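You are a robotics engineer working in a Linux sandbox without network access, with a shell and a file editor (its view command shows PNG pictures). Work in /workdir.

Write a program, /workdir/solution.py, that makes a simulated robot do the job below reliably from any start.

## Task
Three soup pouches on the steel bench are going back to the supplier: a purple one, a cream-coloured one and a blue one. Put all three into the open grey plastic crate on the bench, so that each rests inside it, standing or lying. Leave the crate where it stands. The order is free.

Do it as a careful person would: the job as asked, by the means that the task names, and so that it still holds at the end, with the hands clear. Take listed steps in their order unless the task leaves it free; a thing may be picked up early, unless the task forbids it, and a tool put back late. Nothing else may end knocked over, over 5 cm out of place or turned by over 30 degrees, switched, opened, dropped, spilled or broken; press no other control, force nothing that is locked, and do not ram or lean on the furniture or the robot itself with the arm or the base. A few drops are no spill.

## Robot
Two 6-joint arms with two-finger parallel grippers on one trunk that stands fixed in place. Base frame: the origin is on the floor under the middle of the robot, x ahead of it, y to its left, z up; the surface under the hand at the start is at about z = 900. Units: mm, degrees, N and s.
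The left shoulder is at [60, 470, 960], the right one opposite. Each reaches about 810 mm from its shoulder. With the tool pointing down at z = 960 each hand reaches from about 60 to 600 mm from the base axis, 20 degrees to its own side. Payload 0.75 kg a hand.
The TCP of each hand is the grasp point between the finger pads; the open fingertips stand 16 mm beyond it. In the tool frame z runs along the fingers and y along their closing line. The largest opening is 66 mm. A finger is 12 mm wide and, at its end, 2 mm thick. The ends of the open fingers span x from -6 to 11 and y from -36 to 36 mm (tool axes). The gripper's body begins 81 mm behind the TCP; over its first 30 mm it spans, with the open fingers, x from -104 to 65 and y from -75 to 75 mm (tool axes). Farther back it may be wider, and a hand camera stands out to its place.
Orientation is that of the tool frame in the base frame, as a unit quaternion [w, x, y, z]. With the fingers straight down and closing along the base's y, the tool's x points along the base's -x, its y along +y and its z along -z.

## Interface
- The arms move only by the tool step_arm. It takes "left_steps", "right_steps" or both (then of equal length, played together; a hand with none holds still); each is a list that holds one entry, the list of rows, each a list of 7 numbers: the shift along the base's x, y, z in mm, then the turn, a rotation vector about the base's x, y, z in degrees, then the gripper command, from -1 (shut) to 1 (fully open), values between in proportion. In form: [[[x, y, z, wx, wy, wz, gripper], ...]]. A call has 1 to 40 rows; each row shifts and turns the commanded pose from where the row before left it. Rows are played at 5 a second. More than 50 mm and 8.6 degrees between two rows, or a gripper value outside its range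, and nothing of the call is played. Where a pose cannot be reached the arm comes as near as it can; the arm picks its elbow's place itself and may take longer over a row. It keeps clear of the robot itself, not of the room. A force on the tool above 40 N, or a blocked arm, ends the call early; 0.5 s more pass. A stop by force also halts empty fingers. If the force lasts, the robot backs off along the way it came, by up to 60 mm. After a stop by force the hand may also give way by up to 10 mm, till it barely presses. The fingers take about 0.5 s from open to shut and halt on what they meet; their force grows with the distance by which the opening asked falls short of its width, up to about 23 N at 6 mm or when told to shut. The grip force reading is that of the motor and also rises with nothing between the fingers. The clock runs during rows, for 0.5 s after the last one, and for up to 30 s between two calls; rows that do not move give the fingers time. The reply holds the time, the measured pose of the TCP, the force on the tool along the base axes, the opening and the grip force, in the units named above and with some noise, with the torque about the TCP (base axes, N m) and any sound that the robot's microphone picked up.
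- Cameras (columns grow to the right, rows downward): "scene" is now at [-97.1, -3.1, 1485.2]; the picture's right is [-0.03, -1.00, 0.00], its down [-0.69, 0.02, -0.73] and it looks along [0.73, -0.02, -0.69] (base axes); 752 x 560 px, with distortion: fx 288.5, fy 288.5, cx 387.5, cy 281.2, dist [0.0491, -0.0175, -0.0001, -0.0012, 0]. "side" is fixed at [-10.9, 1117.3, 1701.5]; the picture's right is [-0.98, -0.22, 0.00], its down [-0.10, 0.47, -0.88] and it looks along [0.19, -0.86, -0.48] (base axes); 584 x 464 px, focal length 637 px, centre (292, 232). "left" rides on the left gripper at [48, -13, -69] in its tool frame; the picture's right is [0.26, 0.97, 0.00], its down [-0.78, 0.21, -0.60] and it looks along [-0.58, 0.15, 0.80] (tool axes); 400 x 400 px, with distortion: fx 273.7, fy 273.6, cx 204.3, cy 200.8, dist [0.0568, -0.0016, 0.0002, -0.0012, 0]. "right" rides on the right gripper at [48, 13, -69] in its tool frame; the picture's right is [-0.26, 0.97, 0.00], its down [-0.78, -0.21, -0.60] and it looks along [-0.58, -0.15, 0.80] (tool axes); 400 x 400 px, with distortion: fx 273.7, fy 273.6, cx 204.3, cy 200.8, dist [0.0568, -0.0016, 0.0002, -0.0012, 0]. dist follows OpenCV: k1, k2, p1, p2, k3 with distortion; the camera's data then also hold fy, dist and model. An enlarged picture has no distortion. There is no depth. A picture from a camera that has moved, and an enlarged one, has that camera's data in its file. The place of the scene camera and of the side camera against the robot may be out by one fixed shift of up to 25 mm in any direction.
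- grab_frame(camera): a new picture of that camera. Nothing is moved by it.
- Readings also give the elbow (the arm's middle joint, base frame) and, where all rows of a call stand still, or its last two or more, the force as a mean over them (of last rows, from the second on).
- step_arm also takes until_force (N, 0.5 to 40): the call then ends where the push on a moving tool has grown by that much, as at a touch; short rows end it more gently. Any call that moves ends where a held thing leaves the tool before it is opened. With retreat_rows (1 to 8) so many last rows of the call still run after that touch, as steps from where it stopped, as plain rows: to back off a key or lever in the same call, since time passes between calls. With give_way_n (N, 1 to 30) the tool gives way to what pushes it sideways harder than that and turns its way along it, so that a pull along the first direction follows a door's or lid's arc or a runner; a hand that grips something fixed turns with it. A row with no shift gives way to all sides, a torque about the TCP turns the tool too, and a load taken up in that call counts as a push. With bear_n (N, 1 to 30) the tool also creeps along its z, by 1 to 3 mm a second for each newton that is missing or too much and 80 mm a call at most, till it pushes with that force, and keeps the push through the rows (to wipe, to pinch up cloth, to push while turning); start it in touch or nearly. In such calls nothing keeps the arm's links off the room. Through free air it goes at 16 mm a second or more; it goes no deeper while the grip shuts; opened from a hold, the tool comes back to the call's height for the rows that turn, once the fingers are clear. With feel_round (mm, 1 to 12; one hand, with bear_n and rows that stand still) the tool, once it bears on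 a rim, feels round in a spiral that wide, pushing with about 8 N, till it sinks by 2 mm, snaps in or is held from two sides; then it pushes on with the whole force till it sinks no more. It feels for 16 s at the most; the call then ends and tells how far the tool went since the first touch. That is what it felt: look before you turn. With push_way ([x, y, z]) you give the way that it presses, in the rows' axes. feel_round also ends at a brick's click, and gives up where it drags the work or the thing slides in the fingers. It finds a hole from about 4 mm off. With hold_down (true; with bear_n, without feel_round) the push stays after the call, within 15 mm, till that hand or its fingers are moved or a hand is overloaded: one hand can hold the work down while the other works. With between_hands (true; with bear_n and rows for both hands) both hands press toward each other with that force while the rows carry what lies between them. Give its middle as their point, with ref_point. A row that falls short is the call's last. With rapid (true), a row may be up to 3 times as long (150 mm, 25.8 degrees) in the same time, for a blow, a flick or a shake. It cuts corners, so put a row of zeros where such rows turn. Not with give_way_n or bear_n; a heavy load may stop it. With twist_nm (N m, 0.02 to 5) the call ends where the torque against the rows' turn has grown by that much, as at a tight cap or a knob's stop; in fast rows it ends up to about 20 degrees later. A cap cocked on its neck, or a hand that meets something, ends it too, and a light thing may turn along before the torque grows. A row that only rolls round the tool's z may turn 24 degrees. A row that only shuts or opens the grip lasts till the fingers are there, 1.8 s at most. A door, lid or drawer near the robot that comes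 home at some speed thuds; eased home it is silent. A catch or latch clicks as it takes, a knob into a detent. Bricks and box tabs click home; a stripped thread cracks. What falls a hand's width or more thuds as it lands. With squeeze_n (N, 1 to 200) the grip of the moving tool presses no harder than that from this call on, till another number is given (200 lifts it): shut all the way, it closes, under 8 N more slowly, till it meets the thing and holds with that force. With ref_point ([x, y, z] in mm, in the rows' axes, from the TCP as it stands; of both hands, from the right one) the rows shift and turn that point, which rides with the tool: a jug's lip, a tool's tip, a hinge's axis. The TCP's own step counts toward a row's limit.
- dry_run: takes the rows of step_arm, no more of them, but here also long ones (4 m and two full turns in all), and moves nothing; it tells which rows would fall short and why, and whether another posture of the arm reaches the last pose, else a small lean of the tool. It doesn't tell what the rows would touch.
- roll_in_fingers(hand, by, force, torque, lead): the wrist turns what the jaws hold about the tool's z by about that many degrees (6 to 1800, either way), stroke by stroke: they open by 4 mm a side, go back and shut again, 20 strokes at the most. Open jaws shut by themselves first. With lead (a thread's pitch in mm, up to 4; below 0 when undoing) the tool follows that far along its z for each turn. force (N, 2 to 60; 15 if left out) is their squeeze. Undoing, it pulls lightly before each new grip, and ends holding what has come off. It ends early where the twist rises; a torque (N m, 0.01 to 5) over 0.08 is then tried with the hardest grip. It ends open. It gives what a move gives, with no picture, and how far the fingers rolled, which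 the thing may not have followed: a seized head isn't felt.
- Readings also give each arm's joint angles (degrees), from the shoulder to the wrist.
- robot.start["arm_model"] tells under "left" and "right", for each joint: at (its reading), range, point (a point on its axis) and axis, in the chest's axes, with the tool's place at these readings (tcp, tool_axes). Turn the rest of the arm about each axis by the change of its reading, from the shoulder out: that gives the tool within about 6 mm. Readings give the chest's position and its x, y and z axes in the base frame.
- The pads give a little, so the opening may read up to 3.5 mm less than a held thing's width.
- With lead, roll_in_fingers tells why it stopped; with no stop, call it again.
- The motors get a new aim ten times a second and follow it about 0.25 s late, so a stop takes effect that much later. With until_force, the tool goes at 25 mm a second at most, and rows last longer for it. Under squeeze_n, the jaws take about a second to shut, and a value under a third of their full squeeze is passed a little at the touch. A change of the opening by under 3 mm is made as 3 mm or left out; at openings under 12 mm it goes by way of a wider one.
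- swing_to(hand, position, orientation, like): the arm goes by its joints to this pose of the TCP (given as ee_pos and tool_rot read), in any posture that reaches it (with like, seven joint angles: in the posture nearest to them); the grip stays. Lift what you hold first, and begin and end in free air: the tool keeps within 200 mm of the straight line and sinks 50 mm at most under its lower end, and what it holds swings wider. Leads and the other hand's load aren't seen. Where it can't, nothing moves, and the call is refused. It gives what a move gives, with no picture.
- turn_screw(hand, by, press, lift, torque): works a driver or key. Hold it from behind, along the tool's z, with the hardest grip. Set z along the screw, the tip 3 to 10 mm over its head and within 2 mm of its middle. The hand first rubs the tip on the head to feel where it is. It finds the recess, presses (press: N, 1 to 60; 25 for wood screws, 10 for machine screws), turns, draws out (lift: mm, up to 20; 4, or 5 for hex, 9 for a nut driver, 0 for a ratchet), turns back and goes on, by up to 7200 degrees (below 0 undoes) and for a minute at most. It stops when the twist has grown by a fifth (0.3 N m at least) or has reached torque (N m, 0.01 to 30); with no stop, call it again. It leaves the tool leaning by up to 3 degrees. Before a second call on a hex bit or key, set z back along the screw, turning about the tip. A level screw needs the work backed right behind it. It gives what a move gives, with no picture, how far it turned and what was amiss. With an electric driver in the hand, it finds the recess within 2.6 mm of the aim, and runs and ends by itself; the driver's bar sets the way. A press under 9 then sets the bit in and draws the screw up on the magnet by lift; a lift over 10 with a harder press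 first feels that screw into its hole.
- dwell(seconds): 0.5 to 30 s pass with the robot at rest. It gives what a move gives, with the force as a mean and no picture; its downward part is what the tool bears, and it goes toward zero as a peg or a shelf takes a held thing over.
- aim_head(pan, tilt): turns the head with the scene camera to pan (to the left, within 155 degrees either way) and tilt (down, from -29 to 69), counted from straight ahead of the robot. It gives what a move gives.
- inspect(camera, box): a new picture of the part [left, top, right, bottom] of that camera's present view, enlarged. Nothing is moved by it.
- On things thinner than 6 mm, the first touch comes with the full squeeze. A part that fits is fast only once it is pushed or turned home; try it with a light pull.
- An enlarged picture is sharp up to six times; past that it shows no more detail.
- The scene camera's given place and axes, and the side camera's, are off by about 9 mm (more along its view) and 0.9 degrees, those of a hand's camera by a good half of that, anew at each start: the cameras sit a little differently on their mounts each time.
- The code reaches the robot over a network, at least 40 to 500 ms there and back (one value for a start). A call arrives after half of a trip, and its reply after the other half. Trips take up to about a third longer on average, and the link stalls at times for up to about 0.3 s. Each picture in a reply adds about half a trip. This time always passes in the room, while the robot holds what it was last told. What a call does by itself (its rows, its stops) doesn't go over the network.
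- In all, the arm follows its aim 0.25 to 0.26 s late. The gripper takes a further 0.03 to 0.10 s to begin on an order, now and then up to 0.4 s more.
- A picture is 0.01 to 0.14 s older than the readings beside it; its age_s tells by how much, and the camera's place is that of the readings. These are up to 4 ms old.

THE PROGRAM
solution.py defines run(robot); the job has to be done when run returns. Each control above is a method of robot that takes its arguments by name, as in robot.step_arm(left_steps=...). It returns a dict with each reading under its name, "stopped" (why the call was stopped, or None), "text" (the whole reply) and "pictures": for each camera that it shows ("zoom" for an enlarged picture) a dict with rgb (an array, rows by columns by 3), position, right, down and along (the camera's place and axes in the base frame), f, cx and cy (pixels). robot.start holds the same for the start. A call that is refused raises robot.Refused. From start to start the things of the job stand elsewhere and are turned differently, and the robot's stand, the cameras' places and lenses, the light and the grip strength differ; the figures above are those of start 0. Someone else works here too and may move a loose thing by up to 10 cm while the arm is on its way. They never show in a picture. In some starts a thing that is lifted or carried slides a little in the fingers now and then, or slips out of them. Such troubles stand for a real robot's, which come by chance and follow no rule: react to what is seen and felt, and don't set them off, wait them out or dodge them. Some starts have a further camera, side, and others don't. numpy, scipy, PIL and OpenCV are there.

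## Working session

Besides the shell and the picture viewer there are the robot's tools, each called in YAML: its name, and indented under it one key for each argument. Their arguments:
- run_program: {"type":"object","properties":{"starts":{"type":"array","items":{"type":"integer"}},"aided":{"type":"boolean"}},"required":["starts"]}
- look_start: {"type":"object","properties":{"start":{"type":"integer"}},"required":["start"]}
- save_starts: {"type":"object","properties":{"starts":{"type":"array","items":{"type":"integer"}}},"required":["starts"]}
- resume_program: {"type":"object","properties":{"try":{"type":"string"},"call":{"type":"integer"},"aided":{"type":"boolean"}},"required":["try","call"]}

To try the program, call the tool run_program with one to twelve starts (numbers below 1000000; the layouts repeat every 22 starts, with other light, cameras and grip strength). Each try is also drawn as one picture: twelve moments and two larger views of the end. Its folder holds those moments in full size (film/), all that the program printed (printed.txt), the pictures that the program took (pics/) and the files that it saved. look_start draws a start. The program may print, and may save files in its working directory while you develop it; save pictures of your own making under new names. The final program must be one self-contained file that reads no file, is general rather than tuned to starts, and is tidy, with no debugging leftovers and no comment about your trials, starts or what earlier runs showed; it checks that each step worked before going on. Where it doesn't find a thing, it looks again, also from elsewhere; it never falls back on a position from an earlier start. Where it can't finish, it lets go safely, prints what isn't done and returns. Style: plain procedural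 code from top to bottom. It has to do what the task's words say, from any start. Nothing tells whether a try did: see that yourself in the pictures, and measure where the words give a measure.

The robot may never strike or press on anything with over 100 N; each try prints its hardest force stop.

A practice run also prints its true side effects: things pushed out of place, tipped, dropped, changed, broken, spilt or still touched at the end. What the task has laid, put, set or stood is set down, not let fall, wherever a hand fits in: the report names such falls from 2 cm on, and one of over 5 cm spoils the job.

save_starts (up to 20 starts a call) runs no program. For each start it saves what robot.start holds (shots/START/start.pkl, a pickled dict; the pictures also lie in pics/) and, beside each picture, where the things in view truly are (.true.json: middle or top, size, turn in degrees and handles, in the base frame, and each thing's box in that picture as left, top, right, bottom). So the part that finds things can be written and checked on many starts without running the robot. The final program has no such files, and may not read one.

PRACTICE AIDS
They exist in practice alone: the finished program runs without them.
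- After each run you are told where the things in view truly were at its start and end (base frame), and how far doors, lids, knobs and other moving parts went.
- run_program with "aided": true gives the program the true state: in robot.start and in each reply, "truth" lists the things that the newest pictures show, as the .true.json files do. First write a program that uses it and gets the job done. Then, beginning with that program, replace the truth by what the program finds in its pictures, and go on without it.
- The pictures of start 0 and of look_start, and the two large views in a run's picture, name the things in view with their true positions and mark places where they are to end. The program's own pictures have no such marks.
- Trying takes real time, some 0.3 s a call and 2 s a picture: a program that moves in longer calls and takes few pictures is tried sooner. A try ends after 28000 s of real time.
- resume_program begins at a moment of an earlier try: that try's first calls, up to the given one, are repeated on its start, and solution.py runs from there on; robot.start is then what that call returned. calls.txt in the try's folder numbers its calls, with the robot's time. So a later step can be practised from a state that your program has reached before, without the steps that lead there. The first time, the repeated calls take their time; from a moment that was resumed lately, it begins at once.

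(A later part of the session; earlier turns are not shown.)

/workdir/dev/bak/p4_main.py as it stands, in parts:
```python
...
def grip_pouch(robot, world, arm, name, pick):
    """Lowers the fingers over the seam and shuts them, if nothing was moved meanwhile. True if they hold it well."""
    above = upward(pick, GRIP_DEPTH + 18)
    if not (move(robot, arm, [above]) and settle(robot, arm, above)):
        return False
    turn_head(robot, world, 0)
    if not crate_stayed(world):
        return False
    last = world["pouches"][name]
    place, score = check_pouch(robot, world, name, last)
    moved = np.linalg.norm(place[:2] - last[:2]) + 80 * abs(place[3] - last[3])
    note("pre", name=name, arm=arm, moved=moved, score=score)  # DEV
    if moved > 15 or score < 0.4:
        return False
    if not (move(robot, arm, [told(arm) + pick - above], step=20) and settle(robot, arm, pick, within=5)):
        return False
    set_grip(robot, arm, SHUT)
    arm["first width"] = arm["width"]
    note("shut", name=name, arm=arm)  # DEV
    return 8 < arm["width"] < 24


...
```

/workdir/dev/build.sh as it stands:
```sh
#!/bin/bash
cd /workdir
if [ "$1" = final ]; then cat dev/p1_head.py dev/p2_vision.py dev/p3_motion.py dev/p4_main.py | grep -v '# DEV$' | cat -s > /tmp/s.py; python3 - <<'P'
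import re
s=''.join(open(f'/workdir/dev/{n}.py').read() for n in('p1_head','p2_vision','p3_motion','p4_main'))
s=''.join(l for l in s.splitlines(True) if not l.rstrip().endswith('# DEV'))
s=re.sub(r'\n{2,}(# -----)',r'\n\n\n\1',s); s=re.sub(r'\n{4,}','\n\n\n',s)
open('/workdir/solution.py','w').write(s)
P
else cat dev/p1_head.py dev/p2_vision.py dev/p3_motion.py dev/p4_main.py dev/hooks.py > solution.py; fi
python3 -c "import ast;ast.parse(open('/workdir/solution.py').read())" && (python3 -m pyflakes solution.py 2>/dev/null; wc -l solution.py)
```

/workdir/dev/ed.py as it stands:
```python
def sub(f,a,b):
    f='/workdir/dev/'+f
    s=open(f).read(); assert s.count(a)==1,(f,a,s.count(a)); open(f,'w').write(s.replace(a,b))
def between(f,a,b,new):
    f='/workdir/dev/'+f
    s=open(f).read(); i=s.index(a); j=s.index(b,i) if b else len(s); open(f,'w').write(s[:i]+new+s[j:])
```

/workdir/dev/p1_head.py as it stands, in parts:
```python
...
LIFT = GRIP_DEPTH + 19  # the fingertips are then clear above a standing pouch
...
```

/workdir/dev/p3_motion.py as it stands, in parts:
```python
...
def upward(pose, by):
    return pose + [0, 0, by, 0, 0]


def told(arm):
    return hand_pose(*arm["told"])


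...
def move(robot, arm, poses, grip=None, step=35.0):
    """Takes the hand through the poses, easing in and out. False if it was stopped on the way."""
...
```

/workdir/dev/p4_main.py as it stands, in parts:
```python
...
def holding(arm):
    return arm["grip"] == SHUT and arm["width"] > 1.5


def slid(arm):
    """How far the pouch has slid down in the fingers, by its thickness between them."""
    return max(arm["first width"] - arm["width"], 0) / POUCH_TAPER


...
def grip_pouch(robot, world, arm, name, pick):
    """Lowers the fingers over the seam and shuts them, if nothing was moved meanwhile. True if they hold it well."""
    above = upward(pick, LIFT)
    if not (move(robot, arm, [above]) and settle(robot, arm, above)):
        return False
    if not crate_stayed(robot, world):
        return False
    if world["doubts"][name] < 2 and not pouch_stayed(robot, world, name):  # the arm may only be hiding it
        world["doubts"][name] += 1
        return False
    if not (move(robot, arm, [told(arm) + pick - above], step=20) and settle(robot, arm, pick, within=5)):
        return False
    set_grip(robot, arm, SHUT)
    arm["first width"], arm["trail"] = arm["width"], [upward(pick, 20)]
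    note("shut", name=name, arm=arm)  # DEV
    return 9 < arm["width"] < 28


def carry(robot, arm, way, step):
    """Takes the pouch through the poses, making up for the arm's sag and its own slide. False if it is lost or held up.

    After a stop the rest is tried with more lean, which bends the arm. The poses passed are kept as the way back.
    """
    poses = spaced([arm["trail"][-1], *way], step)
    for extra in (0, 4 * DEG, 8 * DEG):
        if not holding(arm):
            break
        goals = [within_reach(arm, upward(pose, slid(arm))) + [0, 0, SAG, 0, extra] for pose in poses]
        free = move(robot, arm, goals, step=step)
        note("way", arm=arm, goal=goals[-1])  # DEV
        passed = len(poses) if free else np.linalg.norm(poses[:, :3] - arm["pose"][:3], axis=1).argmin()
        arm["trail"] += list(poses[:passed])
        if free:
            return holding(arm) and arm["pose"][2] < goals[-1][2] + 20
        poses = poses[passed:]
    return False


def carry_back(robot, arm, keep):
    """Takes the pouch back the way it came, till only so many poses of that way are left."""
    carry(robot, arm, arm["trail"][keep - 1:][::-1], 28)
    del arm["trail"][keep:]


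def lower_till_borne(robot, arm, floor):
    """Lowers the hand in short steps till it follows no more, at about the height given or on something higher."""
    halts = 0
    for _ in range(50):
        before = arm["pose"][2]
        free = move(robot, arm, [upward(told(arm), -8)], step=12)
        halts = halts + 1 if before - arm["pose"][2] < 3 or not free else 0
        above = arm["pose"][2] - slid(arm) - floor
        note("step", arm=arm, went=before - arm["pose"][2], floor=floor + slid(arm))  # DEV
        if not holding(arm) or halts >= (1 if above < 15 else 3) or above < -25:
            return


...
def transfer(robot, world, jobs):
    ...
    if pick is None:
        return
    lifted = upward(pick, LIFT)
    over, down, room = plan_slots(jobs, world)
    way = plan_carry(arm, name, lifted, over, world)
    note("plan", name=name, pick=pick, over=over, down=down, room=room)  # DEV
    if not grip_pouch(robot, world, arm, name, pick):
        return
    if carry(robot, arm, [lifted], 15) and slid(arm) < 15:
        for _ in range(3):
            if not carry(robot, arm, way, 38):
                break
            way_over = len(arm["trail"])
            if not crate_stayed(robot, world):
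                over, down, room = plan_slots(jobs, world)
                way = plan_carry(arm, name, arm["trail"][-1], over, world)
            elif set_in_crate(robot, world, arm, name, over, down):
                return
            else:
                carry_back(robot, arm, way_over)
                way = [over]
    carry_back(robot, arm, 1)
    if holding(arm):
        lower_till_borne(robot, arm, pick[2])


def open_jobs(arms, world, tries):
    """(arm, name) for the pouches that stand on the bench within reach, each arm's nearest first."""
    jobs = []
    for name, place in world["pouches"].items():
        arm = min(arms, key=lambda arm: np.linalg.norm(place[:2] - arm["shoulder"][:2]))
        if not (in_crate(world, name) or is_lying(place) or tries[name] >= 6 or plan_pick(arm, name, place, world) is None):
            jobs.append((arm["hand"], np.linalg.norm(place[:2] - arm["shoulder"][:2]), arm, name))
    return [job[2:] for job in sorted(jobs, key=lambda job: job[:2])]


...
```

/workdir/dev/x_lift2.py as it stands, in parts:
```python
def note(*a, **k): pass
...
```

```bash
cd /workdir && grep -h -E ' (step|touch|gone) ' runs/014_start26/trace.txt runs/014_start15/trace.txt runs/014_start18/trace.txt | awk '{ if ($2=="step") printf "[%s %s %s]", $4,$6,$8; else if ($2=="gone") print "" }'; grep -h -E ' (held|touch) ' runs/014_*/trace.txt | cut -c1-150
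```

```text
[8.9 14 912][8.3 6 903][4.4 1 900][0.8 1 900]
[8.7 19 920][9.5 9 911][7.9 1 903][4.2 -3 899][-0.0 -3 899]

[4.8 27 923][8.5 19 914][4.8 14 910][0.6 14 912]
[6.8 24 909][1.8 22 908][0.0 22 908][0.1 22 908]
[7.2 19 924][7.6 11 917][5.0 6 911][-0.1 6 911]
[10.6 9 916][7.6 2 909][8.0 -6 901][1.2 -8 900]
[7.7 31 932][8.2 23 924][6.8 16 917][7.7 8 909][3.9 4 909][3.4 2 910][0.4 1 910]

[9.3 20 924][7.7 12 916][4.9 7 911][2.8 4 911]
[9.4 30 917][7.6 22 909][0.1 22 909][0.0 22 909][-0.0 22 909]
[7.2 28 930][5.5 22 924][8.1 14 916][5.3 6 910][2.3 5 908]
[7.5 16 910][1.4 15 910]
t67   held    purple s0.79 change(-5 2 -2 1 -10 3) (445 -31 1245 -33 71) w14.8 F34 | ahead 13 aside 3 down 66 dyaw -1 tilt 5 foot 1073
t76   touch   purple (482 -28 1093 -34 51) w14.7 F26 | ahead -10 aside 3 down 65 dyaw -1 tilt 16 foot 909
t132  held    blue s1.11 change(5 1 0 -1 -10 1) (385 -62 1232 -64 63) w16.7 F27 | ahead 11 aside 2 down 45 dyaw -1 tilt 9 foot 1084
t143  touch   blue (383 -71 1052 -65 48) w16.5 F22 | ahead 2 aside 5 down 47 dyaw 1 tilt 2 foot 911
t199  held    cream s1.04 change(6 7 -4 -2 -6 -3) (536 -132 1247 18 60) w14.3 F30 | ahead 10 aside 0 down 54 dyaw -1 tilt 1 foot 1092
t211  touch   cream (567 -135 1065 18 49) w14.1 F21 | ahead 8 aside 2 down 53 dyaw -1 tilt 1 foot 912
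t72   held    blue s0.70 change(2 -12 -1 1 -17 4) (387 -63 1231 -43 65) w16.8 F29 | ahead 14 aside -5 down 41 dyaw 0 tilt 18 foot 1080
t85   touch   blue (397 -62 1050 -43 48) w16.8 F15 | ahead -0 aside -4 down 44 dyaw 0 tilt 3 foot 911
t153  held    purple s0.84 change(-1 -11 2 1 -27 3) (310 -112 1244 -68 67) w18.7 F30 | ahead 21 aside -5 down 39 dyaw 2 tilt 28 foot 1079
t168  touch   purple (310 -104 1063 -69 47) w18.5 F12 | ahead 5 aside -2 down 44 dyaw 2 tilt 7 foot 909
t232  held    cream s1.37 change(-4 -8 3 0 -11 -1) (517 -144 1248 39 53) w14.3 F32 | ahead 6 aside 4 down 52 dyaw -2 tilt 9 foot 1083
t240  touch   cream (522 -133 1071 39 46) w12.8 F23 | ahead -2 aside 4 down 59 dyaw -1 tilt 1 foot 912
t116  held    blue s0.52 change(11 -17 1 4 -2 2) (408 -3 1233 -28 61) w15.2 F29 | ahead 17 aside -5 down 39 dyaw 1 tilt 8 foot 1093
t128  touch   blue (412 14 1048 -28 49) w15.2 F19 | ahead 14 aside -11 down 41 dyaw -2 tilt 6 foot 910
      STOP stopped in row 9 (left hand): the held thing left the tool; the commanded p (405 243 1128 -11 20) w0.0 F5 | ahead -6 aside 154 down 212 dya
t222  held    cream s0.57 change(3 5 -6 -6 -3 -2) (384 -104 1252 1 56) w14.0 F30 | ahead 4 aside 3 down 59 dyaw 1 tilt 7 foot 1083
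t231  touch   cream (403 -109 1073 0 48) w14.0 F19 | ahead -5 aside -0 down 61 dyaw -0 tilt 2 foot 911
t64   held    blue s1.10 change(-7 -19 -7 -1 -3 2) (377 -9 1243 -76 58) w16.8 F6 | ahead 12 aside -1 down 54 dyaw 1 tilt 3 foot 1093
t74   touch   blue (395 -7 1058 -76 49) w16.5 F14 | ahead 5 aside -2 down 53 dyaw -0 tilt 1 foot 912
t138  held    purple s1.04 change(-8 -12 -6 -2 0 1) (280 -10 1256 -83 50) w14.9 F30 | ahead 9 aside -3 down 66 dyaw 2 tilt 2 foot 1088
t147  touch   purple (289 0 1079 -83 44) w14.9 F18 | ahead 5 aside -2 down 67 dyaw 1 tilt 1 foot 912
t191  held    cream s0.69 change(5 -7 -5 -4 -1 -1) (333 -159 1260 9 41) w13.9 F25 | ahead 6 aside 0 down 55 dyaw -2 tilt 1 foot 1103
t201  touch   cream (329 -151 1067 9 35) w13.9 F16 | ahead 8 aside -1 down 54 dyaw 0 tilt 2 foot 911
t66   held    blue s0.60 change(9 -2 5 -5 0 2) (357 -41 1238 -35 62) w16.2 F16 | ahead 18 aside -14 down 39 dyaw 1 tilt 5 foot 1100
t77   touch   blue (376 -37 1065 -36 50) w16.0 F21 | ahead 5 aside -18 down 46 dyaw 1 tilt 20 foot 909
t135  held    purple s1.03 change(4 -2 12 1 -22 1) (264 -91 1247 -66 60) w18.5 F22 | ahead 20 aside -9 down 32 dyaw 0 tilt 22 foot 1092
t150  touch   purple (260 -86 1055 -67 48) w18.2 F8 | ahead 10 aside -13 down 38 dyaw 1 tilt 7 foot 908
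t206  held    cream s1.12 change(10 18 2 6 2 -1) (451 -119 1250 44 47) w16.5 F26 | ahead 11 aside 3 down 51 dyaw 4 tilt 3 foot 1095
t214  touch   cream (442 -138 1073 44 41) w16.5 F17 | ahead 5 aside 2 down 51 dyaw 4 tilt 9 foot 910
t64   held    blue s1.01 change(4 -17 -6 1 -5 -1) (481 70 1235 -59 57) w15.8 F26 | ahead 17 aside -1 down 46 dyaw 4 tilt 5 foot 1091
t74   touch   blue (549 60 1053 -59 48) w15.6 F22 | ahead 14 aside -2 down 47 dyaw 4 tilt 2 foot 912
t127  held    purple s1.17 change(-13 -3 5 0 -16 2) (419 65 1249 -79 57) w17.8 F30 | ahead 12 aside -1 down 44 dyaw 3 tilt 16 foot 1087
t137  touch   purple (448 59 1061 -79 48) w17.2 F17 | ahead 3 aside -2 down 47 dyaw 1 tilt 2 foot 910
t188  held    cream s1.17 change(-7 4 4 -1 -23 0) (347 57 1253 84 66) w16.4 F6 | ahead 22 aside 1 down 42 dyaw 0 tilt 23 foot 1087
t201  touch   cream (351 61 1060 84 48) w15.6 F17 | ahead 6 aside 1 down 48 dyaw -1 tilt 3 foot 908
t64   held    blue s0.87 change(3 -3 -6 -2 -5 4) (389 -31 1234 -53 58) w18.0 F25 | ahead 8 aside 6 down 53 dyaw -3 tilt 5 foot 1083
t74   touch   blue (457 -32 1056 -54 48) w17.7 F18 | ahead 2 aside 6 down 51 dyaw -2 tilt 0 foot 912
t129  held    purple s1.20 change(5 -2 3 -4 -20 -1) (362 -65 1247 -72 64) w18.6 F25 | ahead 16 aside 3 down 48 dyaw -5 tilt 20 foot 1077
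t139  touch   purple (359 -62 1064 -72 48) w18.0 F8 | ahead -0 aside 3 down 54 dyaw -4 tilt 3 foot 908
t187  held    cream s1.24 change(11 7 -4 -2 0 -4) (431 -201 1260 23 42) w15.1 F4 | ahead 10 aside -3 down 55 dyaw -3 tilt 4 foot 1101
t197  touch   cream (419 -206 1066 23 36) w15.1 F13 | ahead 12 aside -2 down 53 dyaw -0 tilt 3 foot 912
      STOP stopped in row 9 (left hand): the held thing left the tool; the commanded p (311 359 1113 -45 20) w0.0 F5 | ahead -21 aside 19 down 120 dya
t220  held    blue s0.95 change(-1 -7 15 -1 -11 0) (378 -80 1232 -64 65) w16.8 F30 | ahead 11 aside -7 down 29 dyaw 0 tilt 10 foot 1099
t228  touch   blue (373 -109 1046 -64 48) w16.8 F7 | ahead 2 aside -8 down 34 dyaw -0 tilt 6 foot 912
t287  held    purple s1.16 change(5 -5 10 -2 -5 -1) (448 -62 1243 -48 73) w15.8 F31 | ahead 9 aside -9 down 38 dyaw -1 tilt 5 foot 1097
t296  touch   purple (438 -56 1073 -48 49) w15.8 F22 | ahead -9 aside -11 down 42 dyaw -2 tilt 21 foot 908
t343  held    cream s1.27 change(2 3 -3 4 -8 -3) (447 -232 1258 32 45) w13.9 F4 | ahead 7 aside -6 down 57 dyaw 2 tilt 9 foot 1090
t351  touch   cream (445 -232 1071 32 40) w13.9 F17 | ahead 0 aside -3 down 58 dyaw 4 tilt 3 foot 911
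```

```bash
cd /workdir/dev && cat > /tmp/e3.py <<'EOF'
from ed import *
sub('p4_main.py','''    arm["first width"], arm["trail"] = arm["width"], [upward(pick, 20)]
''','''    arm["first width"] = arm["width"]
''')
sub('p4_main.py','def carry(robot, arm, way, step):','''def lift_pouch(robot, arm):
    """Raises the pouch gently and straight up, feeling whether it stays put in the fingers."""
    for _ in range(3):
        rose = move(robot, arm, [upward(told(arm), (LIFT + 6) / 3)], step=4)
        note("lift", arm=arm)  # DEV
        if not (rose and holding(arm)) or slid(arm) > 8:
            return False
    return True


def carry(robot, arm, way, step):''')
sub('p4_main.py','''    halts = 0
    for _ in range(50):''','''    halts = -1  # the joints' friction may swallow the first step
    for _ in range(50):''')
sub('p4_main.py','''    if carry(robot, arm, [lifted], 15) and slid(arm) < 15:
''','''    if lift_pouch(robot, arm):
        arm["trail"] = [lifted]
''')
sub('p4_main.py','''    carry_back(robot, arm, 1)
''','''        carry_back(robot, arm, 1)
''')
sub('p4_main.py','tries[name] >= 6','tries[name] >= 9')
EOF
PYTHONPATH=. python3 /tmp/e3.py && ./build.sh && sed -n '/^def transfer/,/^def open_jobs/p' p4_main.py
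```

```text
993 solution.py
def transfer(robot, world, jobs):
    """One try at the first job. It ends with the pouch borne by the crate or the bench, or out of the fingers."""
    arm, name = jobs[0]
    place = sight_pouch(robot, world, arm, name)
    pick = None if place is None else plan_pick(arm, name, place, world)
    if pick is None:
        return
    lifted = upward(pick, LIFT)
    over, down, room = plan_slots(jobs, world)
    way = plan_carry(arm, name, lifted, over, world)
    note("plan", name=name, pick=pick, over=over, down=down, room=room)  # DEV
    if not grip_pouch(robot, world, arm, name, pick):
        return
    if lift_pouch(robot, arm):
        arm["trail"] = [lifted]
        for _ in range(3):
            if not carry(robot, arm, way, 38):
                break
            way_over = len(arm["trail"])
            if not crate_stayed(robot, world):
                over, down, room = plan_slots(jobs, world)
                way = plan_carry(arm, name, arm["trail"][-1], over, world)
            elif set_in_crate(robot, world, arm, name, over, down):
                return
            else:
                carry_back(robot, arm, way_over)
                way = [over]
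        carry_back(robot, arm, 1)
    if holding(arm):
        lower_till_borne(robot, arm, pick[2])


def open_jobs(arms, world, tries):
```

run_program:
  starts: [15,26,12,2,21,0,1,3,4,5,13,17]
  aided: true

```text
start 15: the program ran to its end; ended at 237 s after 89 calls; force stops 0; side effects: probe was pushed out of place; pint/cap was pushed out of place; broccoli pouch was dropped, not set down; broccoli soup pouch was let fall 12 cm into its place; picture: runs/017_start15/film.png
truly, at the start (base frame, mm): pepper bisque pouch middle [415.0, 244.0, 1000.0], turned -10.0 degrees; returns crate middle [424.0, -50.0, 985.0], turned -170.0 degrees; spinach soup pouch middle [372.0, -379.0, 1000.0], turned -79.0 degrees; broccoli soup pouch middle [445.0, 381.0, 993.0], turned 75.0 degrees; thermometer key middle [580.0, 470.0, 919.0], slid to -0.0 (shut 0.0, open 2.0); sponge middle [578.0, -440.0, 916.0]; probe thermometer middle [580.0, 380.0, 909.0], turned -90.0 degrees; tub lid middle [595.0, 620.0, 904.0], turned -90.0 degrees; printer switch middle [670.0, 430.0, 918.0], turned to -24.0 degrees (shut -24.0, open 24.0); feed key middle [699.0, 445.0, 954.0], slid to -0.0 (shut 0.0, open 2.0); print key middle [699.0, 515.0, 954.0], slid to -0.0 (shut 0.0, open 2.0)
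truly, at the end (base frame, mm): pepper bisque pouch middle [443.0, -26.0, 1012.0], turned -52.0 degrees; returns crate middle [424.0, -50.0, 985.0], turned -170.0 degrees; spinach soup pouch middle [321.0, -68.0, 1012.0], turned -97.0 degrees; broccoli soup pouch middle [554.0, 572.0, 921.0], turned 161.0 degrees
truly, parts that move: thermometer key slides from 0 (shut) to 2 (open) mm: -0 at the start, -0 to -0 on the way, -0 at the end; printer switch turns from -24 (shut) to 24 (open) degrees: -24 at the start, -24 to -24 on the way, -24 at the end; feed key slides from 0 (shut) to 2 (open) mm: -0 at the start, -0 to -0 on the way, -0 at the end; print key slides from 0 (shut) to 2 (open) mm: -0 at the start, -0 to -0 on the way, -0 at the end; top bench drawer unit drawer slides from 0 (shut) to 635 (open) mm: 0 at the start, 0 to 0 on the way, 0 at the end; shop scale tare button slides from 0 (shut) to 2 (open) mm: -0 at the start, -0 to -0 on the way, -0 at the end; printer cover turns from 0 (shut) to 100 (open) degrees: -0 at the start, -0 to -0 on the way, -0 at the end; soup kettle heat dial turns from 210 (shut) to 0 (open) degrees: 140 at the start, 140 to 140 on the way, 140 at the end
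      STOP stopped in row 8 (left hand): the held thing left the tool; the commanded p (441 378 1106 -105 21) w0.0 F2 | ahead -217 aside 58 down 185 dyaw 86 tilt 95 foot 873
Not done, as not in the crate: blue
looks 3 plans 3 helds 2

start 26: the program ran to its end; ended at 233 s after 93 calls; force stops 0; side effects: broccoli pouch was dropped, not set down; broccoli soup pouch was let fall 12 cm into its place; picture: runs/017_start26/film.png
truly, at the start (base frame, mm): pepper bisque pouch middle [420.0, 131.0, 1000.0], turned -17.0 degrees; returns crate middle [442.0, -156.0, 985.0], turned -89.0 degrees; spinach soup pouch middle [395.0, -447.0, 1000.0], turned 177.0 degrees; broccoli soup pouch middle [328.0, 356.0, 993.0], turned 136.0 degrees; sponge middle [578.0, -490.0, 916.0]; thermometer key middle [580.0, 420.0, 919.0], slid to -0.0 (shut 0.0, open 2.0); probe thermometer middle [580.0, 330.0, 909.0], turned -90.0 degrees; tub lid middle [595.0, 570.0, 904.0], turned -90.0 degrees; soup kettle heat dial middle [668.0, -320.0, 952.0], turned to 140.0 degrees (shut 210.0, open 0.0); print key middle [699.0, 465.0, 954.0], slid to -0.0 (shut 0.0, open 2.0)
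truly, at the end (base frame, mm): pepper bisque pouch middle [376.0, -52.0, 1012.0], turned -42.0 degrees; returns crate middle [442.0, -155.0, 985.0], turned -89.0 degrees; spinach soup pouch middle [394.0, -199.0, 1012.0], turned -87.0 degrees; broccoli soup pouch middle [379.0, 548.0, 921.0], turned -174.0 degrees
truly, parts that move: thermometer key slides from 0 (shut) to 2 (open) mm: -0 at the start, -0 to -0 on the way, -0 at the end; soup kettle heat dial turns from 210 (shut) to 0 (open) degrees: 140 at the start, 140 to 140 on the way, 140 at the end; print key slides from 0 (shut) to 2 (open) mm: -0 at the start, -0 to -0 on the way, -0 at the end; printer switch turns from -24 (shut) to 24 (open) degrees: -24 at the start, -24 to -24 on the way, -24 at the end; feed key slides from 0 (shut) to 2 (open) mm: -0 at the start, -0 to -0 on the way, -0 at the end; top bench drawer unit drawer slides from 0 (shut) to 635 (open) mm: 0 at the start, 0 to 0 on the way, 0 at the end
      STOP stopped in row 9 (left hand): the held thing left the tool; the commanded p (323 357 1110 -45 20) w0.0 F4 | ahead -95 aside 174 down 189 dyaw 52 tilt 95 foot 873
      STOP stopped in row 10 (left hand): the held thing left the tool; the commanded  (403 -86 1160 -60 59) w0.0 F4 | ahead -43 aside -6 down 148 dyaw 18 tilt 0 foot 912
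Not done, as not in the crate: blue
looks 3 plans 3 helds 2

start 12: the program ran to its end; ended at 249 s after 99 calls; force stops 0; side effects: none; picture: runs/017_start12/film.png
truly, at the start (base frame, mm): pepper bisque pouch middle [484.0, 263.0, 1000.0], turned -14.0 degrees; returns crate middle [438.0, -21.0, 985.0], turned 95.0 degrees; spinach soup pouch middle [444.0, -398.0, 1000.0], turned 122.0 degrees; broccoli soup pouch middle [378.0, 359.0, 993.0], turned 5.0 degrees; thermometer key middle [630.0, 520.0, 919.0], slid to -0.0 (shut 0.0, open 2.0); probe thermometer middle [630.0, 430.0, 909.0], turned -90.0 degrees; sponge middle [628.0, -390.0, 916.0]
truly, at the end (base frame, mm): pepper bisque pouch middle [467.0, 54.0, 1012.0], turned -46.0 degrees; returns crate middle [438.0, -21.0, 985.0], turned 95.0 degrees; spinach soup pouch middle [454.0, -134.0, 1012.0], turned -167.0 degrees; broccoli soup pouch middle [385.0, -14.0, 1005.0], turned -65.0 degrees
truly, parts that move: thermometer key slides from 0 (shut) to 2 (open) mm: -0 at the start, -0 to -0 on the way, -0 at the end; printer switch turns from -24 (shut) to 24 (open) degrees: -24 at the start, -24 to -24 on the way, -24 at the end; feed key slides from 0 (shut) to 2 (open) mm: -0 at the start, -0 to -0 on the way, -0 at the end; top bench drawer unit drawer slides from 0 (shut) to 635 (open) mm: 0 at the start, 0 to 0 on the way, 0 at the end; print key slides from 0 (shut) to 2 (open) mm: -0 at the start, -0 to -0 on the way, -0 at the end; soup kettle heat dial turns from 210 (shut) to 0 (open) degrees: 140 at the start, 140 to 140 on the way, 140 at the end
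All three pouches are in the crate.
looks 3 plans 3 helds 3

start 2: the program ran to its end; ended at 270 s after 117 calls; force stops 0; side effects: none; picture: runs/017_start2/film.png
truly, at the start (base frame, mm): pepper bisque pouch middle [396.0, 253.0, 1000.0], turned -3.0 degrees; returns crate middle [468.0, -23.0, 985.0], turned -87.0 degrees; spinach soup pouch middle [423.0, -394.0, 1000.0], turned 73.0 degrees; broccoli soup pouch middle [411.0, 377.0, 993.0], turned -107.0 degrees; thermometer key middle [580.0, 470.0, 919.0], slid to -0.0 (shut 0.0, open 2.0); sponge middle [578.0, -440.0, 916.0]; probe thermometer middle [580.0, 380.0, 909.0], turned -90.0 degrees; tub lid middle [595.0, 620.0, 904.0], turned -90.0 degrees; printer switch middle [670.0, 430.0, 918.0], turned to -24.0 degrees (shut -24.0, open 24.0); feed key middle [699.0, 445.0, 954.0], slid to -0.0 (shut 0.0, open 2.0)
truly, at the end (base frame, mm): pepper bisque pouch middle [457.0, 69.0, 1012.0], turned -27.0 degrees; returns crate middle [468.0, -23.0, 985.0], turned -87.0 degrees; spinach soup pouch middle [508.0, -131.0, 1012.0], turned 3.0 degrees; broccoli soup pouch middle [409.0, -21.0, 1005.0], turned -59.0 degrees
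truly, parts that move: thermometer key slides from 0 (shut) to 2 (open) mm: -0 at the start, -0 to -0 on the way, -0 at the end; printer switch turns from -24 (shut) to 24 (open) degrees: -24 at the start, -24 to -24 on the way, -24 at the end; feed key slides from 0 (shut) to 2 (open) mm: -0 at the start, -0 to -0 on the way, -0 at the end; print key slides from 0 (shut) to 2 (open) mm: -0 at the start, -0 to -0 on the way, -0 at the end; top bench drawer unit drawer slides from 0 (shut) to 635 (open) mm: 0 at the start, 0 to 0 on the way, 0 at the end; soup kettle heat dial turns from 210 (shut) to 0 (open) degrees: 140 at the start, 140 to 140 on the way, 140 at the end
All three pouches are in the crate.
looks 4 plans 4 helds 3

start 21: the program ran to its end; ended at 273 s after 124 calls; force stops 0; side effects: none; picture: runs/017_start21/film.png
truly, at the start (base frame, mm): pepper bisque pouch middle [402.0, 316.0, 1000.0], turned -16.0 degrees; returns crate middle [435.0, -21.0, 985.0], turned 91.0 degrees; spinach soup pouch middle [439.0, -275.0, 1000.0], turned 0.0 degrees; broccoli soup pouch middle [454.0, 440.0, 993.0], turned 161.0 degrees; thermometer key middle [580.0, 470.0, 919.0], slid to -0.0 (shut 0.0, open 2.0); sponge middle [578.0, -440.0, 916.0]; probe thermometer middle [580.0, 380.0, 909.0], turned -90.0 degrees; tub lid middle [595.0, 620.0, 904.0], turned -90.0 degrees; printer switch middle [670.0, 430.0, 918.0], turned to -24.0 degrees (shut -24.0, open 24.0); feed key middle [699.0, 445.0, 954.0], slid to -0.0 (shut 0.0, open 2.0)
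truly, at the end (base frame, mm): pepper bisque pouch middle [476.0, 43.0, 1012.0], turned -58.0 degrees; returns crate middle [435.0, -21.0, 985.0], turned 91.0 degrees; spinach soup pouch middle [442.0, -119.0, 1012.0], turned 20.0 degrees; broccoli soup pouch middle [376.0, 36.0, 1005.0], turned 106.0 degrees
truly, parts that move: thermometer key slides from 0 (shut) to 2 (open) mm: -0 at the start, -0 to -0 on the way, -0 at the end; printer switch turns from -24 (shut) to 24 (open) degrees: -24 at the start, -24 to -24 on the way, -24 at the end; feed key slides from 0 (shut) to 2 (open) mm: -0 at the start, -0 to -0 on the way, -0 at the end; print key slides from 0 (shut) to 2 (open) mm: -0 at the start, -0 to -0 on the way, -0 at the end; top bench drawer unit drawer slides from 0 (shut) to 635 (open) mm: 0 at the start, 0 to 0 on the way, 0 at the end; soup kettle heat dial turns from 210 (shut) to 0 (open) degrees: 140 at the start, 140 to 140 on the way, 140 at the end; shop scale tare button slides from 0 (shut) to 2 (open) mm: -0 at the start, -0 to -0 on the way, -0 at the end; printer cover turns from 0 (shut) to 100 (open) degrees: -0 at the start, -0 to -0 on the way, -0 at the end
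All three pouches are in the crate.
looks 4 plans 4 helds 3

start 0: the program ran to its end; ended at 238 s after 100 calls; force stops 0; side effects: none; picture: runs/017_start0/film.png
truly, at the start (base frame, mm): pepper bisque pouch middle [242.0, 235.0, 1000.0], turned -95.0 degrees; returns crate middle [380.0, -81.0, 985.0], turned -7.0 degrees; spinach soup pouch middle [366.0, -429.0, 1000.0], turned -14.0 degrees; broccoli soup pouch middle [317.0, 420.0, 993.0], turned -174.0 degrees; sponge middle [528.0, -490.0, 916.0]; thermometer key middle [530.0, 420.0, 919.0], slid to -0.0 (shut 0.0, open 2.0); probe thermometer middle [530.0, 330.0, 909.0], turned -90.0 degrees; tub lid middle [545.0, 570.0, 904.0], turned -90.0 degrees; print key middle [649.0, 465.0, 954.0], slid to -0.0 (shut 0.0, open 2.0); soup kettle heat dial middle [618.0, -320.0, 952.0], turned to 140.0 degrees (shut 210.0, open 0.0); printer switch middle [620.0, 380.0, 918.0], turned to -24.0 degrees (shut -24.0, open 24.0); feed key middle [649.0, 395.0, 954.0], slid to -0.0 (shut 0.0, open 2.0); tub lid middle [545.0, 710.0, 904.0], turned -90.0 degrees
truly, at the end (base frame, mm): pepper bisque pouch middle [266.0, -71.0, 1012.0], turned -88.0 degrees; returns crate middle [380.0, -81.0, 985.0], turned -7.0 degrees; spinach soup pouch middle [490.0, -94.0, 1012.0], turned 68.0 degrees; broccoli soup pouch middle [361.0, -59.0, 1005.0], turned 112.0 degrees
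truly, parts that move: thermometer key slides from 0 (shut) to 2 (open) mm: -0 at the start, -0 to -0 on the way, -0 at the end; print key slides from 0 (shut) to 2 (open) mm: -0 at the start, -0 to -0 on the way, -0 at the end; soup kettle heat dial turns from 210 (shut) to 0 (open) degrees: 140 at the start, 140 to 140 on the way, 140 at the end; printer switch turns from -24 (shut) to 24 (open) degrees: -24 at the start, -24 to -24 on the way, -24 at the end; feed key slides from 0 (shut) to 2 (open) mm: -0 at the start, -0 to -0 on the way, -0 at the end; top bench drawer unit drawer slides from 0 (shut) to 635 (open) mm: 0 at the start, 0 to 0 on the way, 0 at the end; shop scale tare button slides from 0 (shut) to 2 (open) mm: -0 at the start, -0 to -0 on the way, -0 at the end; dial turns from 0 (shut) to 355 (open) degrees: 0 at the start, 0 to 0 on the way, 0 at the end
All three pouches are in the crate.
looks 3 plans 3 helds 3

start 1: the program ran to its end; ended at 334 s after 145 calls; force stops 0; side effects: none; picture: runs/017_start1/film.png
truly, at the start (base frame, mm): pepper bisque pouch middle [354.0, 166.0, 1000.0], turned 9.0 degrees; returns crate middle [420.0, -107.0, 985.0], turned 95.0 degrees; spinach soup pouch middle [372.0, -485.0, 1000.0], turned 110.0 degrees; broccoli soup pouch middle [447.0, 321.0, 993.0], turned 173.0 degrees; sponge middle [578.0, -490.0, 916.0]; thermometer key middle [580.0, 420.0, 919.0], slid to -0.0 (shut 0.0, open 2.0); probe thermometer middle [580.0, 330.0, 909.0], turned -90.0 degrees; tub lid middle [595.0, 570.0, 904.0], turned -90.0 degrees; soup kettle heat dial middle [668.0, -320.0, 952.0], turned to 140.0 degrees (shut 210.0, open 0.0); print key middle [699.0, 465.0, 954.0],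 slid to -0.0 (shut 0.0, open 2.0)
truly, at the end (base frame, mm): pepper bisque pouch middle [451.0, -38.0, 1012.0], turned -51.0 degrees; returns crate middle [420.0, -107.0, 985.0], turned 95.0 degrees; spinach soup pouch middle [446.0, -222.0, 1012.0], turned -154.0 degrees; broccoli soup pouch middle [363.0, -104.0, 1005.0], turned 109.0 degrees
truly, parts that move: thermometer key slides from 0 (shut) to 2 (open) mm: -0 at the start, -0 to -0 on the way, -0 at the end; soup kettle heat dial turns from 210 (shut) to 0 (open) degrees: 140 at the start, 140 to 140 on the way, 140 at the end; print key slides from 0 (shut) to 2 (open) mm: -0 at the start, -0 to -0 on the way, -0 at the end; printer switch turns from -24 (shut) to 24 (open) degrees: -24 at the start, -24 to -24 on the way, -24 at the end; feed key slides from 0 (shut) to 2 (open) mm: -0 at the start, -0 to -0 on the way, -0 at the end; top bench drawer unit drawer slides from 0 (shut) to 635 (open) mm: 0 at the start, 0 to 0 on the way, 0 at the end; shop scale tare button slides from 0 (shut) to 2 (open) mm: -0 at the start, -0 to -0 on the way, -0 at the end
All three pouches are in the crate.
looks 5 plans 5 helds 3

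start 3: the program ran to its end; ended at 231 s after 90 calls; force stops 0; side effects: none; picture: runs/017_start3/film.png
truly, at the start (base frame, mm): pepper bisque pouch middle [409.0, 298.0, 1000.0], turned -141.0 degrees; returns crate middle [469.0, -87.0, 985.0], turned -174.0 degrees; spinach soup pouch middle [414.0, -448.0, 1000.0], turned 79.0 degrees; broccoli soup pouch middle [466.0, 454.0, 993.0], turned 94.0 degrees; sponge middle [628.0, -440.0, 916.0]; probe thermometer middle [630.0, 380.0, 909.0], turned -90.0 degrees
truly, at the end (base frame, mm): pepper bisque pouch middle [580.0, 267.0, 918.0], turned -115.0 degrees; returns crate middle [469.0, -87.0, 985.0], turned -174.0 degrees; spinach soup pouch middle [546.0, -66.0, 1012.0], turned 55.0 degrees; broccoli soup pouch middle [361.0, -83.0, 1005.0], turned 108.0 degrees
truly, parts that move: thermometer key slides from 0 (shut) to 2 (open) mm: -0 at the start, -0 to -0 on the way, -0 at the end; printer switch turns from -24 (shut) to 24 (open) degrees: -24 at the start, -24 to -24 on the way, -24 at the end; feed key slides from 0 (shut) to 2 (open) mm: -0 at the start, -0 to -0 on the way, -0 at the end; print key slides from 0 (shut) to 2 (open) mm: -0 at the start, -0 to -0 on the way, -0 at the end; top bench drawer unit drawer slides from 0 (shut) to 635 (open) mm: 0 at the start, 0 to 0 on the way, 0 at the end; shop scale tare button slides from 0 (shut) to 2 (open) mm: -0 at the start, -0 to -0 on the way, -0 at the end; soup kettle heat dial turns from 210 (shut) to 0 (open) degrees: 140 at the start, 140 to 140 on the way, 140 at the end
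      STOP stopped in row 8 (left hand): the held thing left the tool; the commanded p (400 290 1129 37 20) w0.0 F2 | ahead 109 aside -111 down 201 dyaw 41 tilt 91 foot 894
Not done, as not in the crate: purple
looks 3 plans 3 helds 2

start 4: the program ran to its end; ended at 319 s after 125 calls; force stops 0; side effects: none; picture: runs/017_start4/film.png
truly, at the start (base frame, mm): pepper bisque pouch middle [420.0, 131.0, 1000.0], turned -17.0 degrees; returns crate middle [442.0, -156.0, 985.0], turned -89.0 degrees; spinach soup pouch middle [395.0, -447.0, 1000.0], turned 177.0 degrees; broccoli soup pouch middle [328.0, 356.0, 993.0], turned 136.0 degrees; sponge middle [578.0, -490.0, 916.0]; thermometer key middle [580.0, 420.0, 919.0], slid to -0.0 (shut 0.0, open 2.0); probe thermometer middle [580.0, 330.0, 909.0], turned -90.0 degrees; tub lid middle [595.0, 570.0, 904.0], turned -90.0 degrees; print key middle [699.0, 465.0, 954.0], slid to -0.0 (shut 0.0, open 2.0); soup kettle heat dial middle [668.0, -320.0, 952.0], turned to 140.0 degrees (shut 210.0, open 0.0)
truly, at the end (base frame, mm): pepper bisque pouch middle [362.0, -90.0, 1012.0], turned -69.0 degrees; returns crate middle [442.0, -156.0, 985.0], turned -89.0 degrees; spinach soup pouch middle [450.0, -241.0, 1012.0], turned -146.0 degrees; broccoli soup pouch middle [447.0, -57.0, 1005.0], turned 137.0 degrees
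truly, parts that move: thermometer key slides from 0 (shut) to 2 (open) mm: -0 at the start, -0 to -0 on the way, -0 at the end; print key slides from 0 (shut) to 2 (open) mm: -0 at the start, -0 to -0 on the way, -0 at the end; soup kettle heat dial turns from 210 (shut) to 0 (open) degrees: 140 at the start, 140 to 140 on the way, 140 at the end; printer switch turns from -24 (shut) to 24 (open) degrees: -24 at the start, -24 to -24 on the way, -24 at the end; feed key slides from 0 (shut) to 2 (open) mm: -0 at the start, -0 to -0 on the way, -0 at the end; top bench drawer unit drawer slides from 0 (shut) to 635 (open) mm: 0 at the start, 0 to 0 on the way, 0 at the end
All three pouches are in the crate.
looks 4 plans 4 helds 3

start 5: the program ran to its end; ended at 259 s after 103 calls; force stops 0; side effects: none; picture: runs/017_start5/film.png
truly, at the start (base frame, mm): pepper bisque pouch middle [425.0, 223.0, 1000.0], turned -176.0 degrees; returns crate middle [434.0, -59.0, 985.0], turned -179.0 degrees; spinach soup pouch middle [479.0, -343.0, 1000.0], turned -6.0 degrees; broccoli soup pouch middle [389.0, 349.0, 993.0], turned -156.0 degrees; thermometer key middle [580.0, 470.0, 919.0], slid to -0.0 (shut 0.0, open 2.0); sponge middle [578.0, -440.0, 916.0]; probe thermometer middle [580.0, 380.0, 909.0], turned -90.0 degrees; tub lid middle [595.0, 620.0, 904.0], turned -90.0 degrees; printer switch middle [670.0, 430.0, 918.0], turned to -24.0 degrees (shut -24.0, open 24.0); feed key middle [699.0, 445.0, 954.0], slid to -0.0 (shut 0.0, open 2.0)
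truly, at the end (base frame, mm): pepper bisque pouch middle [382.0, -8.0, 1012.0], turned 147.0 degrees; returns crate middle [434.0, -59.0, 985.0], turned -179.0 degrees; spinach soup pouch middle [516.0, -90.0, 1012.0], turned 42.0 degrees; broccoli soup pouch middle [323.0, -88.0, 1005.0], turned 115.0 degrees
truly, parts that move: thermometer key slides from 0 (shut) to 2 (open) mm: -0 at the start, -0 to -0 on the way, -0 at the end; printer switch turns from -24 (shut) to 24 (open) degrees: -24 at the start, -24 to -24 on the way, -24 at the end; feed key slides from 0 (shut) to 2 (open) mm: -0 at the start, -0 to -0 on the way, -0 at the end; print key slides from 0 (shut) to 2 (open) mm: -0 at the start, -0 to -0 on the way, -0 at the end; top bench drawer unit drawer slides from 0 (shut) to 635 (open) mm: 0 at the start, 0 to 0 on the way, 0 at the end; soup kettle heat dial turns from 210 (shut) to 0 (open) degrees: 140 at the start, 140 to 140 on the way, 140 at the end
All three pouches are in the crate.
looks 3 plans 3 helds 3

start 13: the program ran to its end; ended at 234 s after 101 calls; force stops 0; side effects: none; picture: runs/017_start13/film.png
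truly, at the start (base frame, mm): pepper bisque pouch middle [380.0, 180.0, 1000.0], turned 0.0 degrees; returns crate middle [488.0, -85.0, 985.0], turned -95.0 degrees; spinach soup pouch middle [451.0, -475.0, 1000.0], turned 113.0 degrees; broccoli soup pouch middle [366.0, 295.0, 993.0], turned 126.0 degrees; sponge middle [578.0, -490.0, 916.0]; thermometer key middle [580.0, 420.0, 919.0], slid to -0.0 (shut 0.0, open 2.0); probe thermometer middle [580.0, 330.0, 909.0], turned -90.0 degrees; tub lid middle [595.0, 570.0, 904.0], turned -90.0 degrees; soup kettle heat dial middle [668.0, -320.0, 952.0], turned to 140.0 degrees (shut 210.0, open 0.0); print key middle [699.0, 465.0, 954.0], slid to -0.0 (shut 0.0, open 2.0); printer switch middle [670.0, 380.0, 918.0], turned to -24.0 degrees (shut -24.0, open 24.0)
truly, at the end (base frame, mm): pepper bisque pouch middle [434.0, -34.0, 1012.0], turned -71.0 degrees; returns crate middle [488.0, -85.0, 985.0], turned -95.0 degrees; spinach soup pouch middle [481.0, -185.0, 1012.0], turned -167.0 degrees; broccoli soup pouch middle [534.0, 8.0, 1005.0], turned 137.0 degrees
truly, parts that move: thermometer key slides from 0 (shut) to 2 (open) mm: -0 at the start, -0 to -0 on the way, -0 at the end; soup kettle heat dial turns from 210 (shut) to 0 (open) degrees: 140 at the start, 140 to 140 on the way, 140 at the end; print key slides from 0 (shut) to 2 (open) mm: -0 at the start, -0 to -0 on the way, -0 at the end; printer switch turns from -24 (shut) to 24 (open) degrees: -24 at the start, -24 to -24 on the way, -24 at the end; feed key slides from 0 (shut) to 2 (open) mm: -0 at the start, -0 to -0 on the way, -0 at the end; top bench drawer unit drawer slides from 0 (shut) to 635 (open) mm: 0 at the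 start, 0 to 0 on the way, 0 at the end; dial turns from 0 (shut) to 355 (open) degrees: 0 at the start, 0 to 0 on the way, 0 at the end
All three pouches are in the crate.
looks 3 plans 3 helds 3

start 17: the program ran to its end; ended at 263 s after 102 calls; force stops 0; side effects: none; picture: runs/017_start17/film.png
truly, at the start (base frame, mm): pepper bisque pouch middle [438.0, 265.0, 1000.0], turned 2.0 degrees; returns crate middle [491.0, -54.0, 985.0], turned 11.0 degrees; spinach soup pouch middle [411.0, -451.0, 1000.0], turned -39.0 degrees; broccoli soup pouch middle [383.0, 379.0, 993.0], turned 52.0 degrees; thermometer key middle [630.0, 470.0, 919.0], slid to -0.0 (shut 0.0, open 2.0); sponge middle [628.0, -440.0, 916.0]; probe thermometer middle [630.0, 380.0, 909.0], turned -90.0 degrees
truly, at the end (base frame, mm): pepper bisque pouch middle [377.0, -72.0, 1012.0], turned -68.0 degrees; returns crate middle [491.0, -54.0, 985.0], turned 11.0 degrees; spinach soup pouch middle [556.0, -108.0, 1012.0], turned 16.0 degrees; broccoli soup pouch middle [465.0, -12.0, 1005.0], turned -39.0 degrees
truly, parts that move: thermometer key slides from 0 (shut) to 2 (open) mm: -0 at the start, -0 to -0 on the way, -0 at the end; printer switch turns from -24 (shut) to 24 (open) degrees: -24 at the start, -24 to -24 on the way, -24 at the end; feed key slides from 0 (shut) to 2 (open) mm: -0 at the start, -0 to -0 on the way, -0 at the end; print key slides from 0 (shut) to 2 (open) mm: -0 at the start, -0 to -0 on the way, -0 at the end; top bench drawer unit drawer slides from 0 (shut) to 635 (open) mm: 0 at the start, 0 to 0 on the way, 0 at the end; soup kettle heat dial turns from 210 (shut) to 0 (open) degrees: 140 at the start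, 140 to 140 on the way, 140 at the end
All three pouches are in the crate.
looks 3 plans 3 helds 3
```

```bash
cd /workdir && for s in 15 26 3 1 2 21 4; do echo == $s; grep -E ' (shut|lift|STOP) ' runs/017_start$s/trace.txt | cut -c1-175 | awk '{ if ($2=="shut") print; else if ($2=="lift") {print} else print substr($0,1,60)}' | awk 'BEGIN{p=""} {print}' | cut -c1-120 | grep -v -E 'xxxx' | head -13; done | awk '{$1=$1};1' | sed -E 's/ahead|aside|down|dyaw|tilt|foot//g' | tr -s ' ' | head -80
```

```text
== 15
t56 shut blue (444 376 1028 -105 21) w20.5 F12 | -6 -2 35 0 1 900
t59 lift (442 377 1050 -105 21) w20.5 F17 | -5 -3 35 0 1 922
t62 lift (442 377 1079 -105 21) w20.5 F20 | -6 -1 35 1 1 951
STOP stopped in row 8 (left hand): the held thing left
t65 lift (441 378 1106 -105 21) w0.0 F2 | -217 58 185 86 95 873
t120 shut purple (406 245 1050 -11 18) w15.4 F12 | 8 -0 50 -3 0 900
t122 lift (404 246 1070 -11 18) w14.7 F17 | 8 4 49 -3 3 919
t125 lift (404 248 1101 -12 18) w14.7 F20 | 9 3 49 -2 3 950
t128 lift (404 248 1128 -12 18) w14.7 F24 | 9 3 49 -1 3 977
t188 shut cream (371 -380 1045 102 21) w15.0 F9 | 1 -3 45 -1 0 900
t191 lift (369 -381 1065 102 21) w15.0 F16 | 2 -1 44 -1 1 920
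t194 lift (369 -382 1093 102 20) w15.0 F19 | 1 -2 45 -0 1 948
t197 lift (369 -382 1120 102 20) w15.0 F21 | 1 -1 45 -0 1 974
== 26
t57 shut blue (325 357 1033 -45 19) w15.6 F7 | 2 -4 39 1 3 899
t60 lift (323 357 1054 -45 19) w15.6 F14 | 2 -3 40 0 3 920
t62 lift (322 358 1082 -45 19) w15.6 F15 | 2 -4 40 0 3 947
STOP stopped in row 9 (left hand): the held thing left
t65 lift (323 357 1110 -45 20) w0.0 F4 | -95 174 189 52 95 873
t118 shut purple (426 141 1051 -18 19) w14.4 F11 | -2 -11 51 2 0 900
t121 lift (424 143 1078 -17 19) w14.4 F25 | -3 -11 51 0 0 927
t124 lift (425 142 1104 -17 19) w14.4 F28 | -3 -11 51 0 0 953
t126 lift (425 142 1130 -17 19) w14.4 F30 | -2 -10 51 0 0 979
STOP stopped in row 10 (left hand): the held thing lef
t182 shut cream (396 -450 1048 -7 19) w15.6 F6 | -2 -2 48 4 0 900
t184 lift (395 -450 1068 -7 19) w15.4 F13 | -2 -3 48 4 1 920
t187 lift (394 -450 1096 -7 19) w13.7 F16 | -3 -5 53 3 4 940
== 3
t58 shut purple (400 288 1047 37 20) w17.2 F1 | 12 0 46 2 1 899
t60 lift (400 289 1072 37 20) w17.2 F17 | 7 -0 48 3 7 915
t63 lift (400 289 1102 37 20) w17.2 F21 | 7 -0 48 3 7 945
STOP stopped in row 8 (left hand): the held thing left
t66 lift (400 290 1129 37 20) w0.0 F2 | 109 -111 201 41 91 894
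t112 shut blue (458 451 1028 -89 21) w20.8 F8 | -2 -3 35 2 1 900
t115 lift (456 452 1050 -90 21) w20.8 F16 | -2 -3 34 3 0 922
t118 lift (457 453 1081 -89 20) w20.8 F22 | -2 -3 34 2 1 953
t121 lift (456 453 1108 -89 20) w20.8 F25 | -2 -2 34 2 1 980
t184 shut cream (409 -456 1042 83 21) w18.0 F2 | 8 1 42 -5 1 899
t187 lift (407 -456 1063 83 20) w18.0 F14 | 6 2 42 -5 3 916
t190 lift (408 -457 1092 83 20) w18.0 F18 | 6 2 42 -5 3 945
t192 lift (408 -457 1120 83 20) w18.0 F20 | 5 1 43 -5 4 972
== 1
t58 shut blue (440 321 1033 -4 19) w17.5 F10 | 6 3 40 -3 0 900
t61 lift (440 321 1057 -3 19) w13.6 F9 | -1 3 58 -2 3 903
t112 shut blue (436 325 1034 -3 20) w17.4 F4 | 2 1 41 -2 0 900
t115 lift (435 327 1054 -2 19) w12.4 F9 | -4 2 59 -4 0 902
t164 shut blue (428 328 1037 -3 19) w16.8 F13 | 5 2 44 -3 1 900
t167 lift (427 330 1057 -3 19) w16.8 F13 | 4 2 44 -3 1 919
t169 lift (428 329 1086 -3 19) w16.8 F16 | 4 1 44 -3 1 949
t172 lift (427 329 1114 -3 19) w16.8 F19 | 4 1 44 -3 1 976
t232 shut purple (346 165 1044 11 20) w17.8 F3 | 8 8 43 -4 0 900
t234 lift (347 165 1073 11 20) w17.2 F16 | 3 9 46 -3 8 916
t237 lift (347 165 1106 11 20) w17.2 F22 | 3 8 47 -4 7 950
t240 lift (346 166 1132 11 20) w17.2 F24 | 3 8 46 -4 8 976
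t292 shut cream (366 -484 1051 -70 20) w13.4 F6 | 1 2 51 0 1 899
== 2
t56 shut blue (410 375 1031 -109 21) w19.1 F11 | -3 1 38 2 0 900
t59 lift (407 375 1049 -109 21) w19.1 F18 | -3 -0 37 2 1 919
t62 lift (409 375 1077 -109 21) w19.1 F21 | -3 0 37 2 0 947
t65 lift (408 375 1107 -109 21) w19.1 F24 | -2 0 38 2 0 976
t130 shut purple (392 254 1050 -6 19) w15.1 F14 | 4 -3 49 1 1 900
t132 lift (390 255 1070 -6 18) w15.1 F18 | 3 -2 49 1 1 920
t135 lift (390 255 1100 -6 19) w15.1 F21 | 4 -1 49 2 1 950
t138 lift (390 254 1128 -6 19) w15.1 F24 | 4 -1 49 2 1 978
t192 shut cream (423 -381 1044 76 20) w17.3 F16 | -13 1 44 -4 1 900
t195 lift (422 -381 1067 76 20) w11.2 F8 | -14 4 66 -6 3 900
t233 shut cream (407 -380 1042 72 20) w17.6 F4 | -11 1 42 -4 1 900
t236 lift (405 -380 1063 72 20) w17.6 F15 | -11 2 42 -3 1 920
t239 lift (405 -381 1091 73 20) w17.6 F18 | -11 1 42 -4 1 948
== 21
t57 shut purple (396 321 1051 -16 19) w14.7 F4 | 6 -3 51 0 0 900
t60 lift (394 322 1073 -16 18) w14.7 F12 | 7 -2 51 0 0 921
t63 lift (394 322 1103 -16 19) w14.7 F16 | 7 -2 51 0 0 952
t65 lift (394 322 1131 -16 19) w14.1 F19 | 2 -3 54 0 6 969
t127 shut blue (447 438 1033 -20 19) w16.6 F13 | 5 1 39 1 2 900
t130 lift (445 437 1054 -20 18) w12.8 F12 | -8 -0 54 -1 1 906
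t176 shut blue (431 440 1038 -22 19) w15.7 F12 | 6 1 45 2 2 899
t178 lift (430 441 1058 -22 18) w15.7 F12 | 6 1 44 1 2 920
t181 lift (430 440 1087 -22 19) w15.7 F13 | 6 1 45 1 2 948
```

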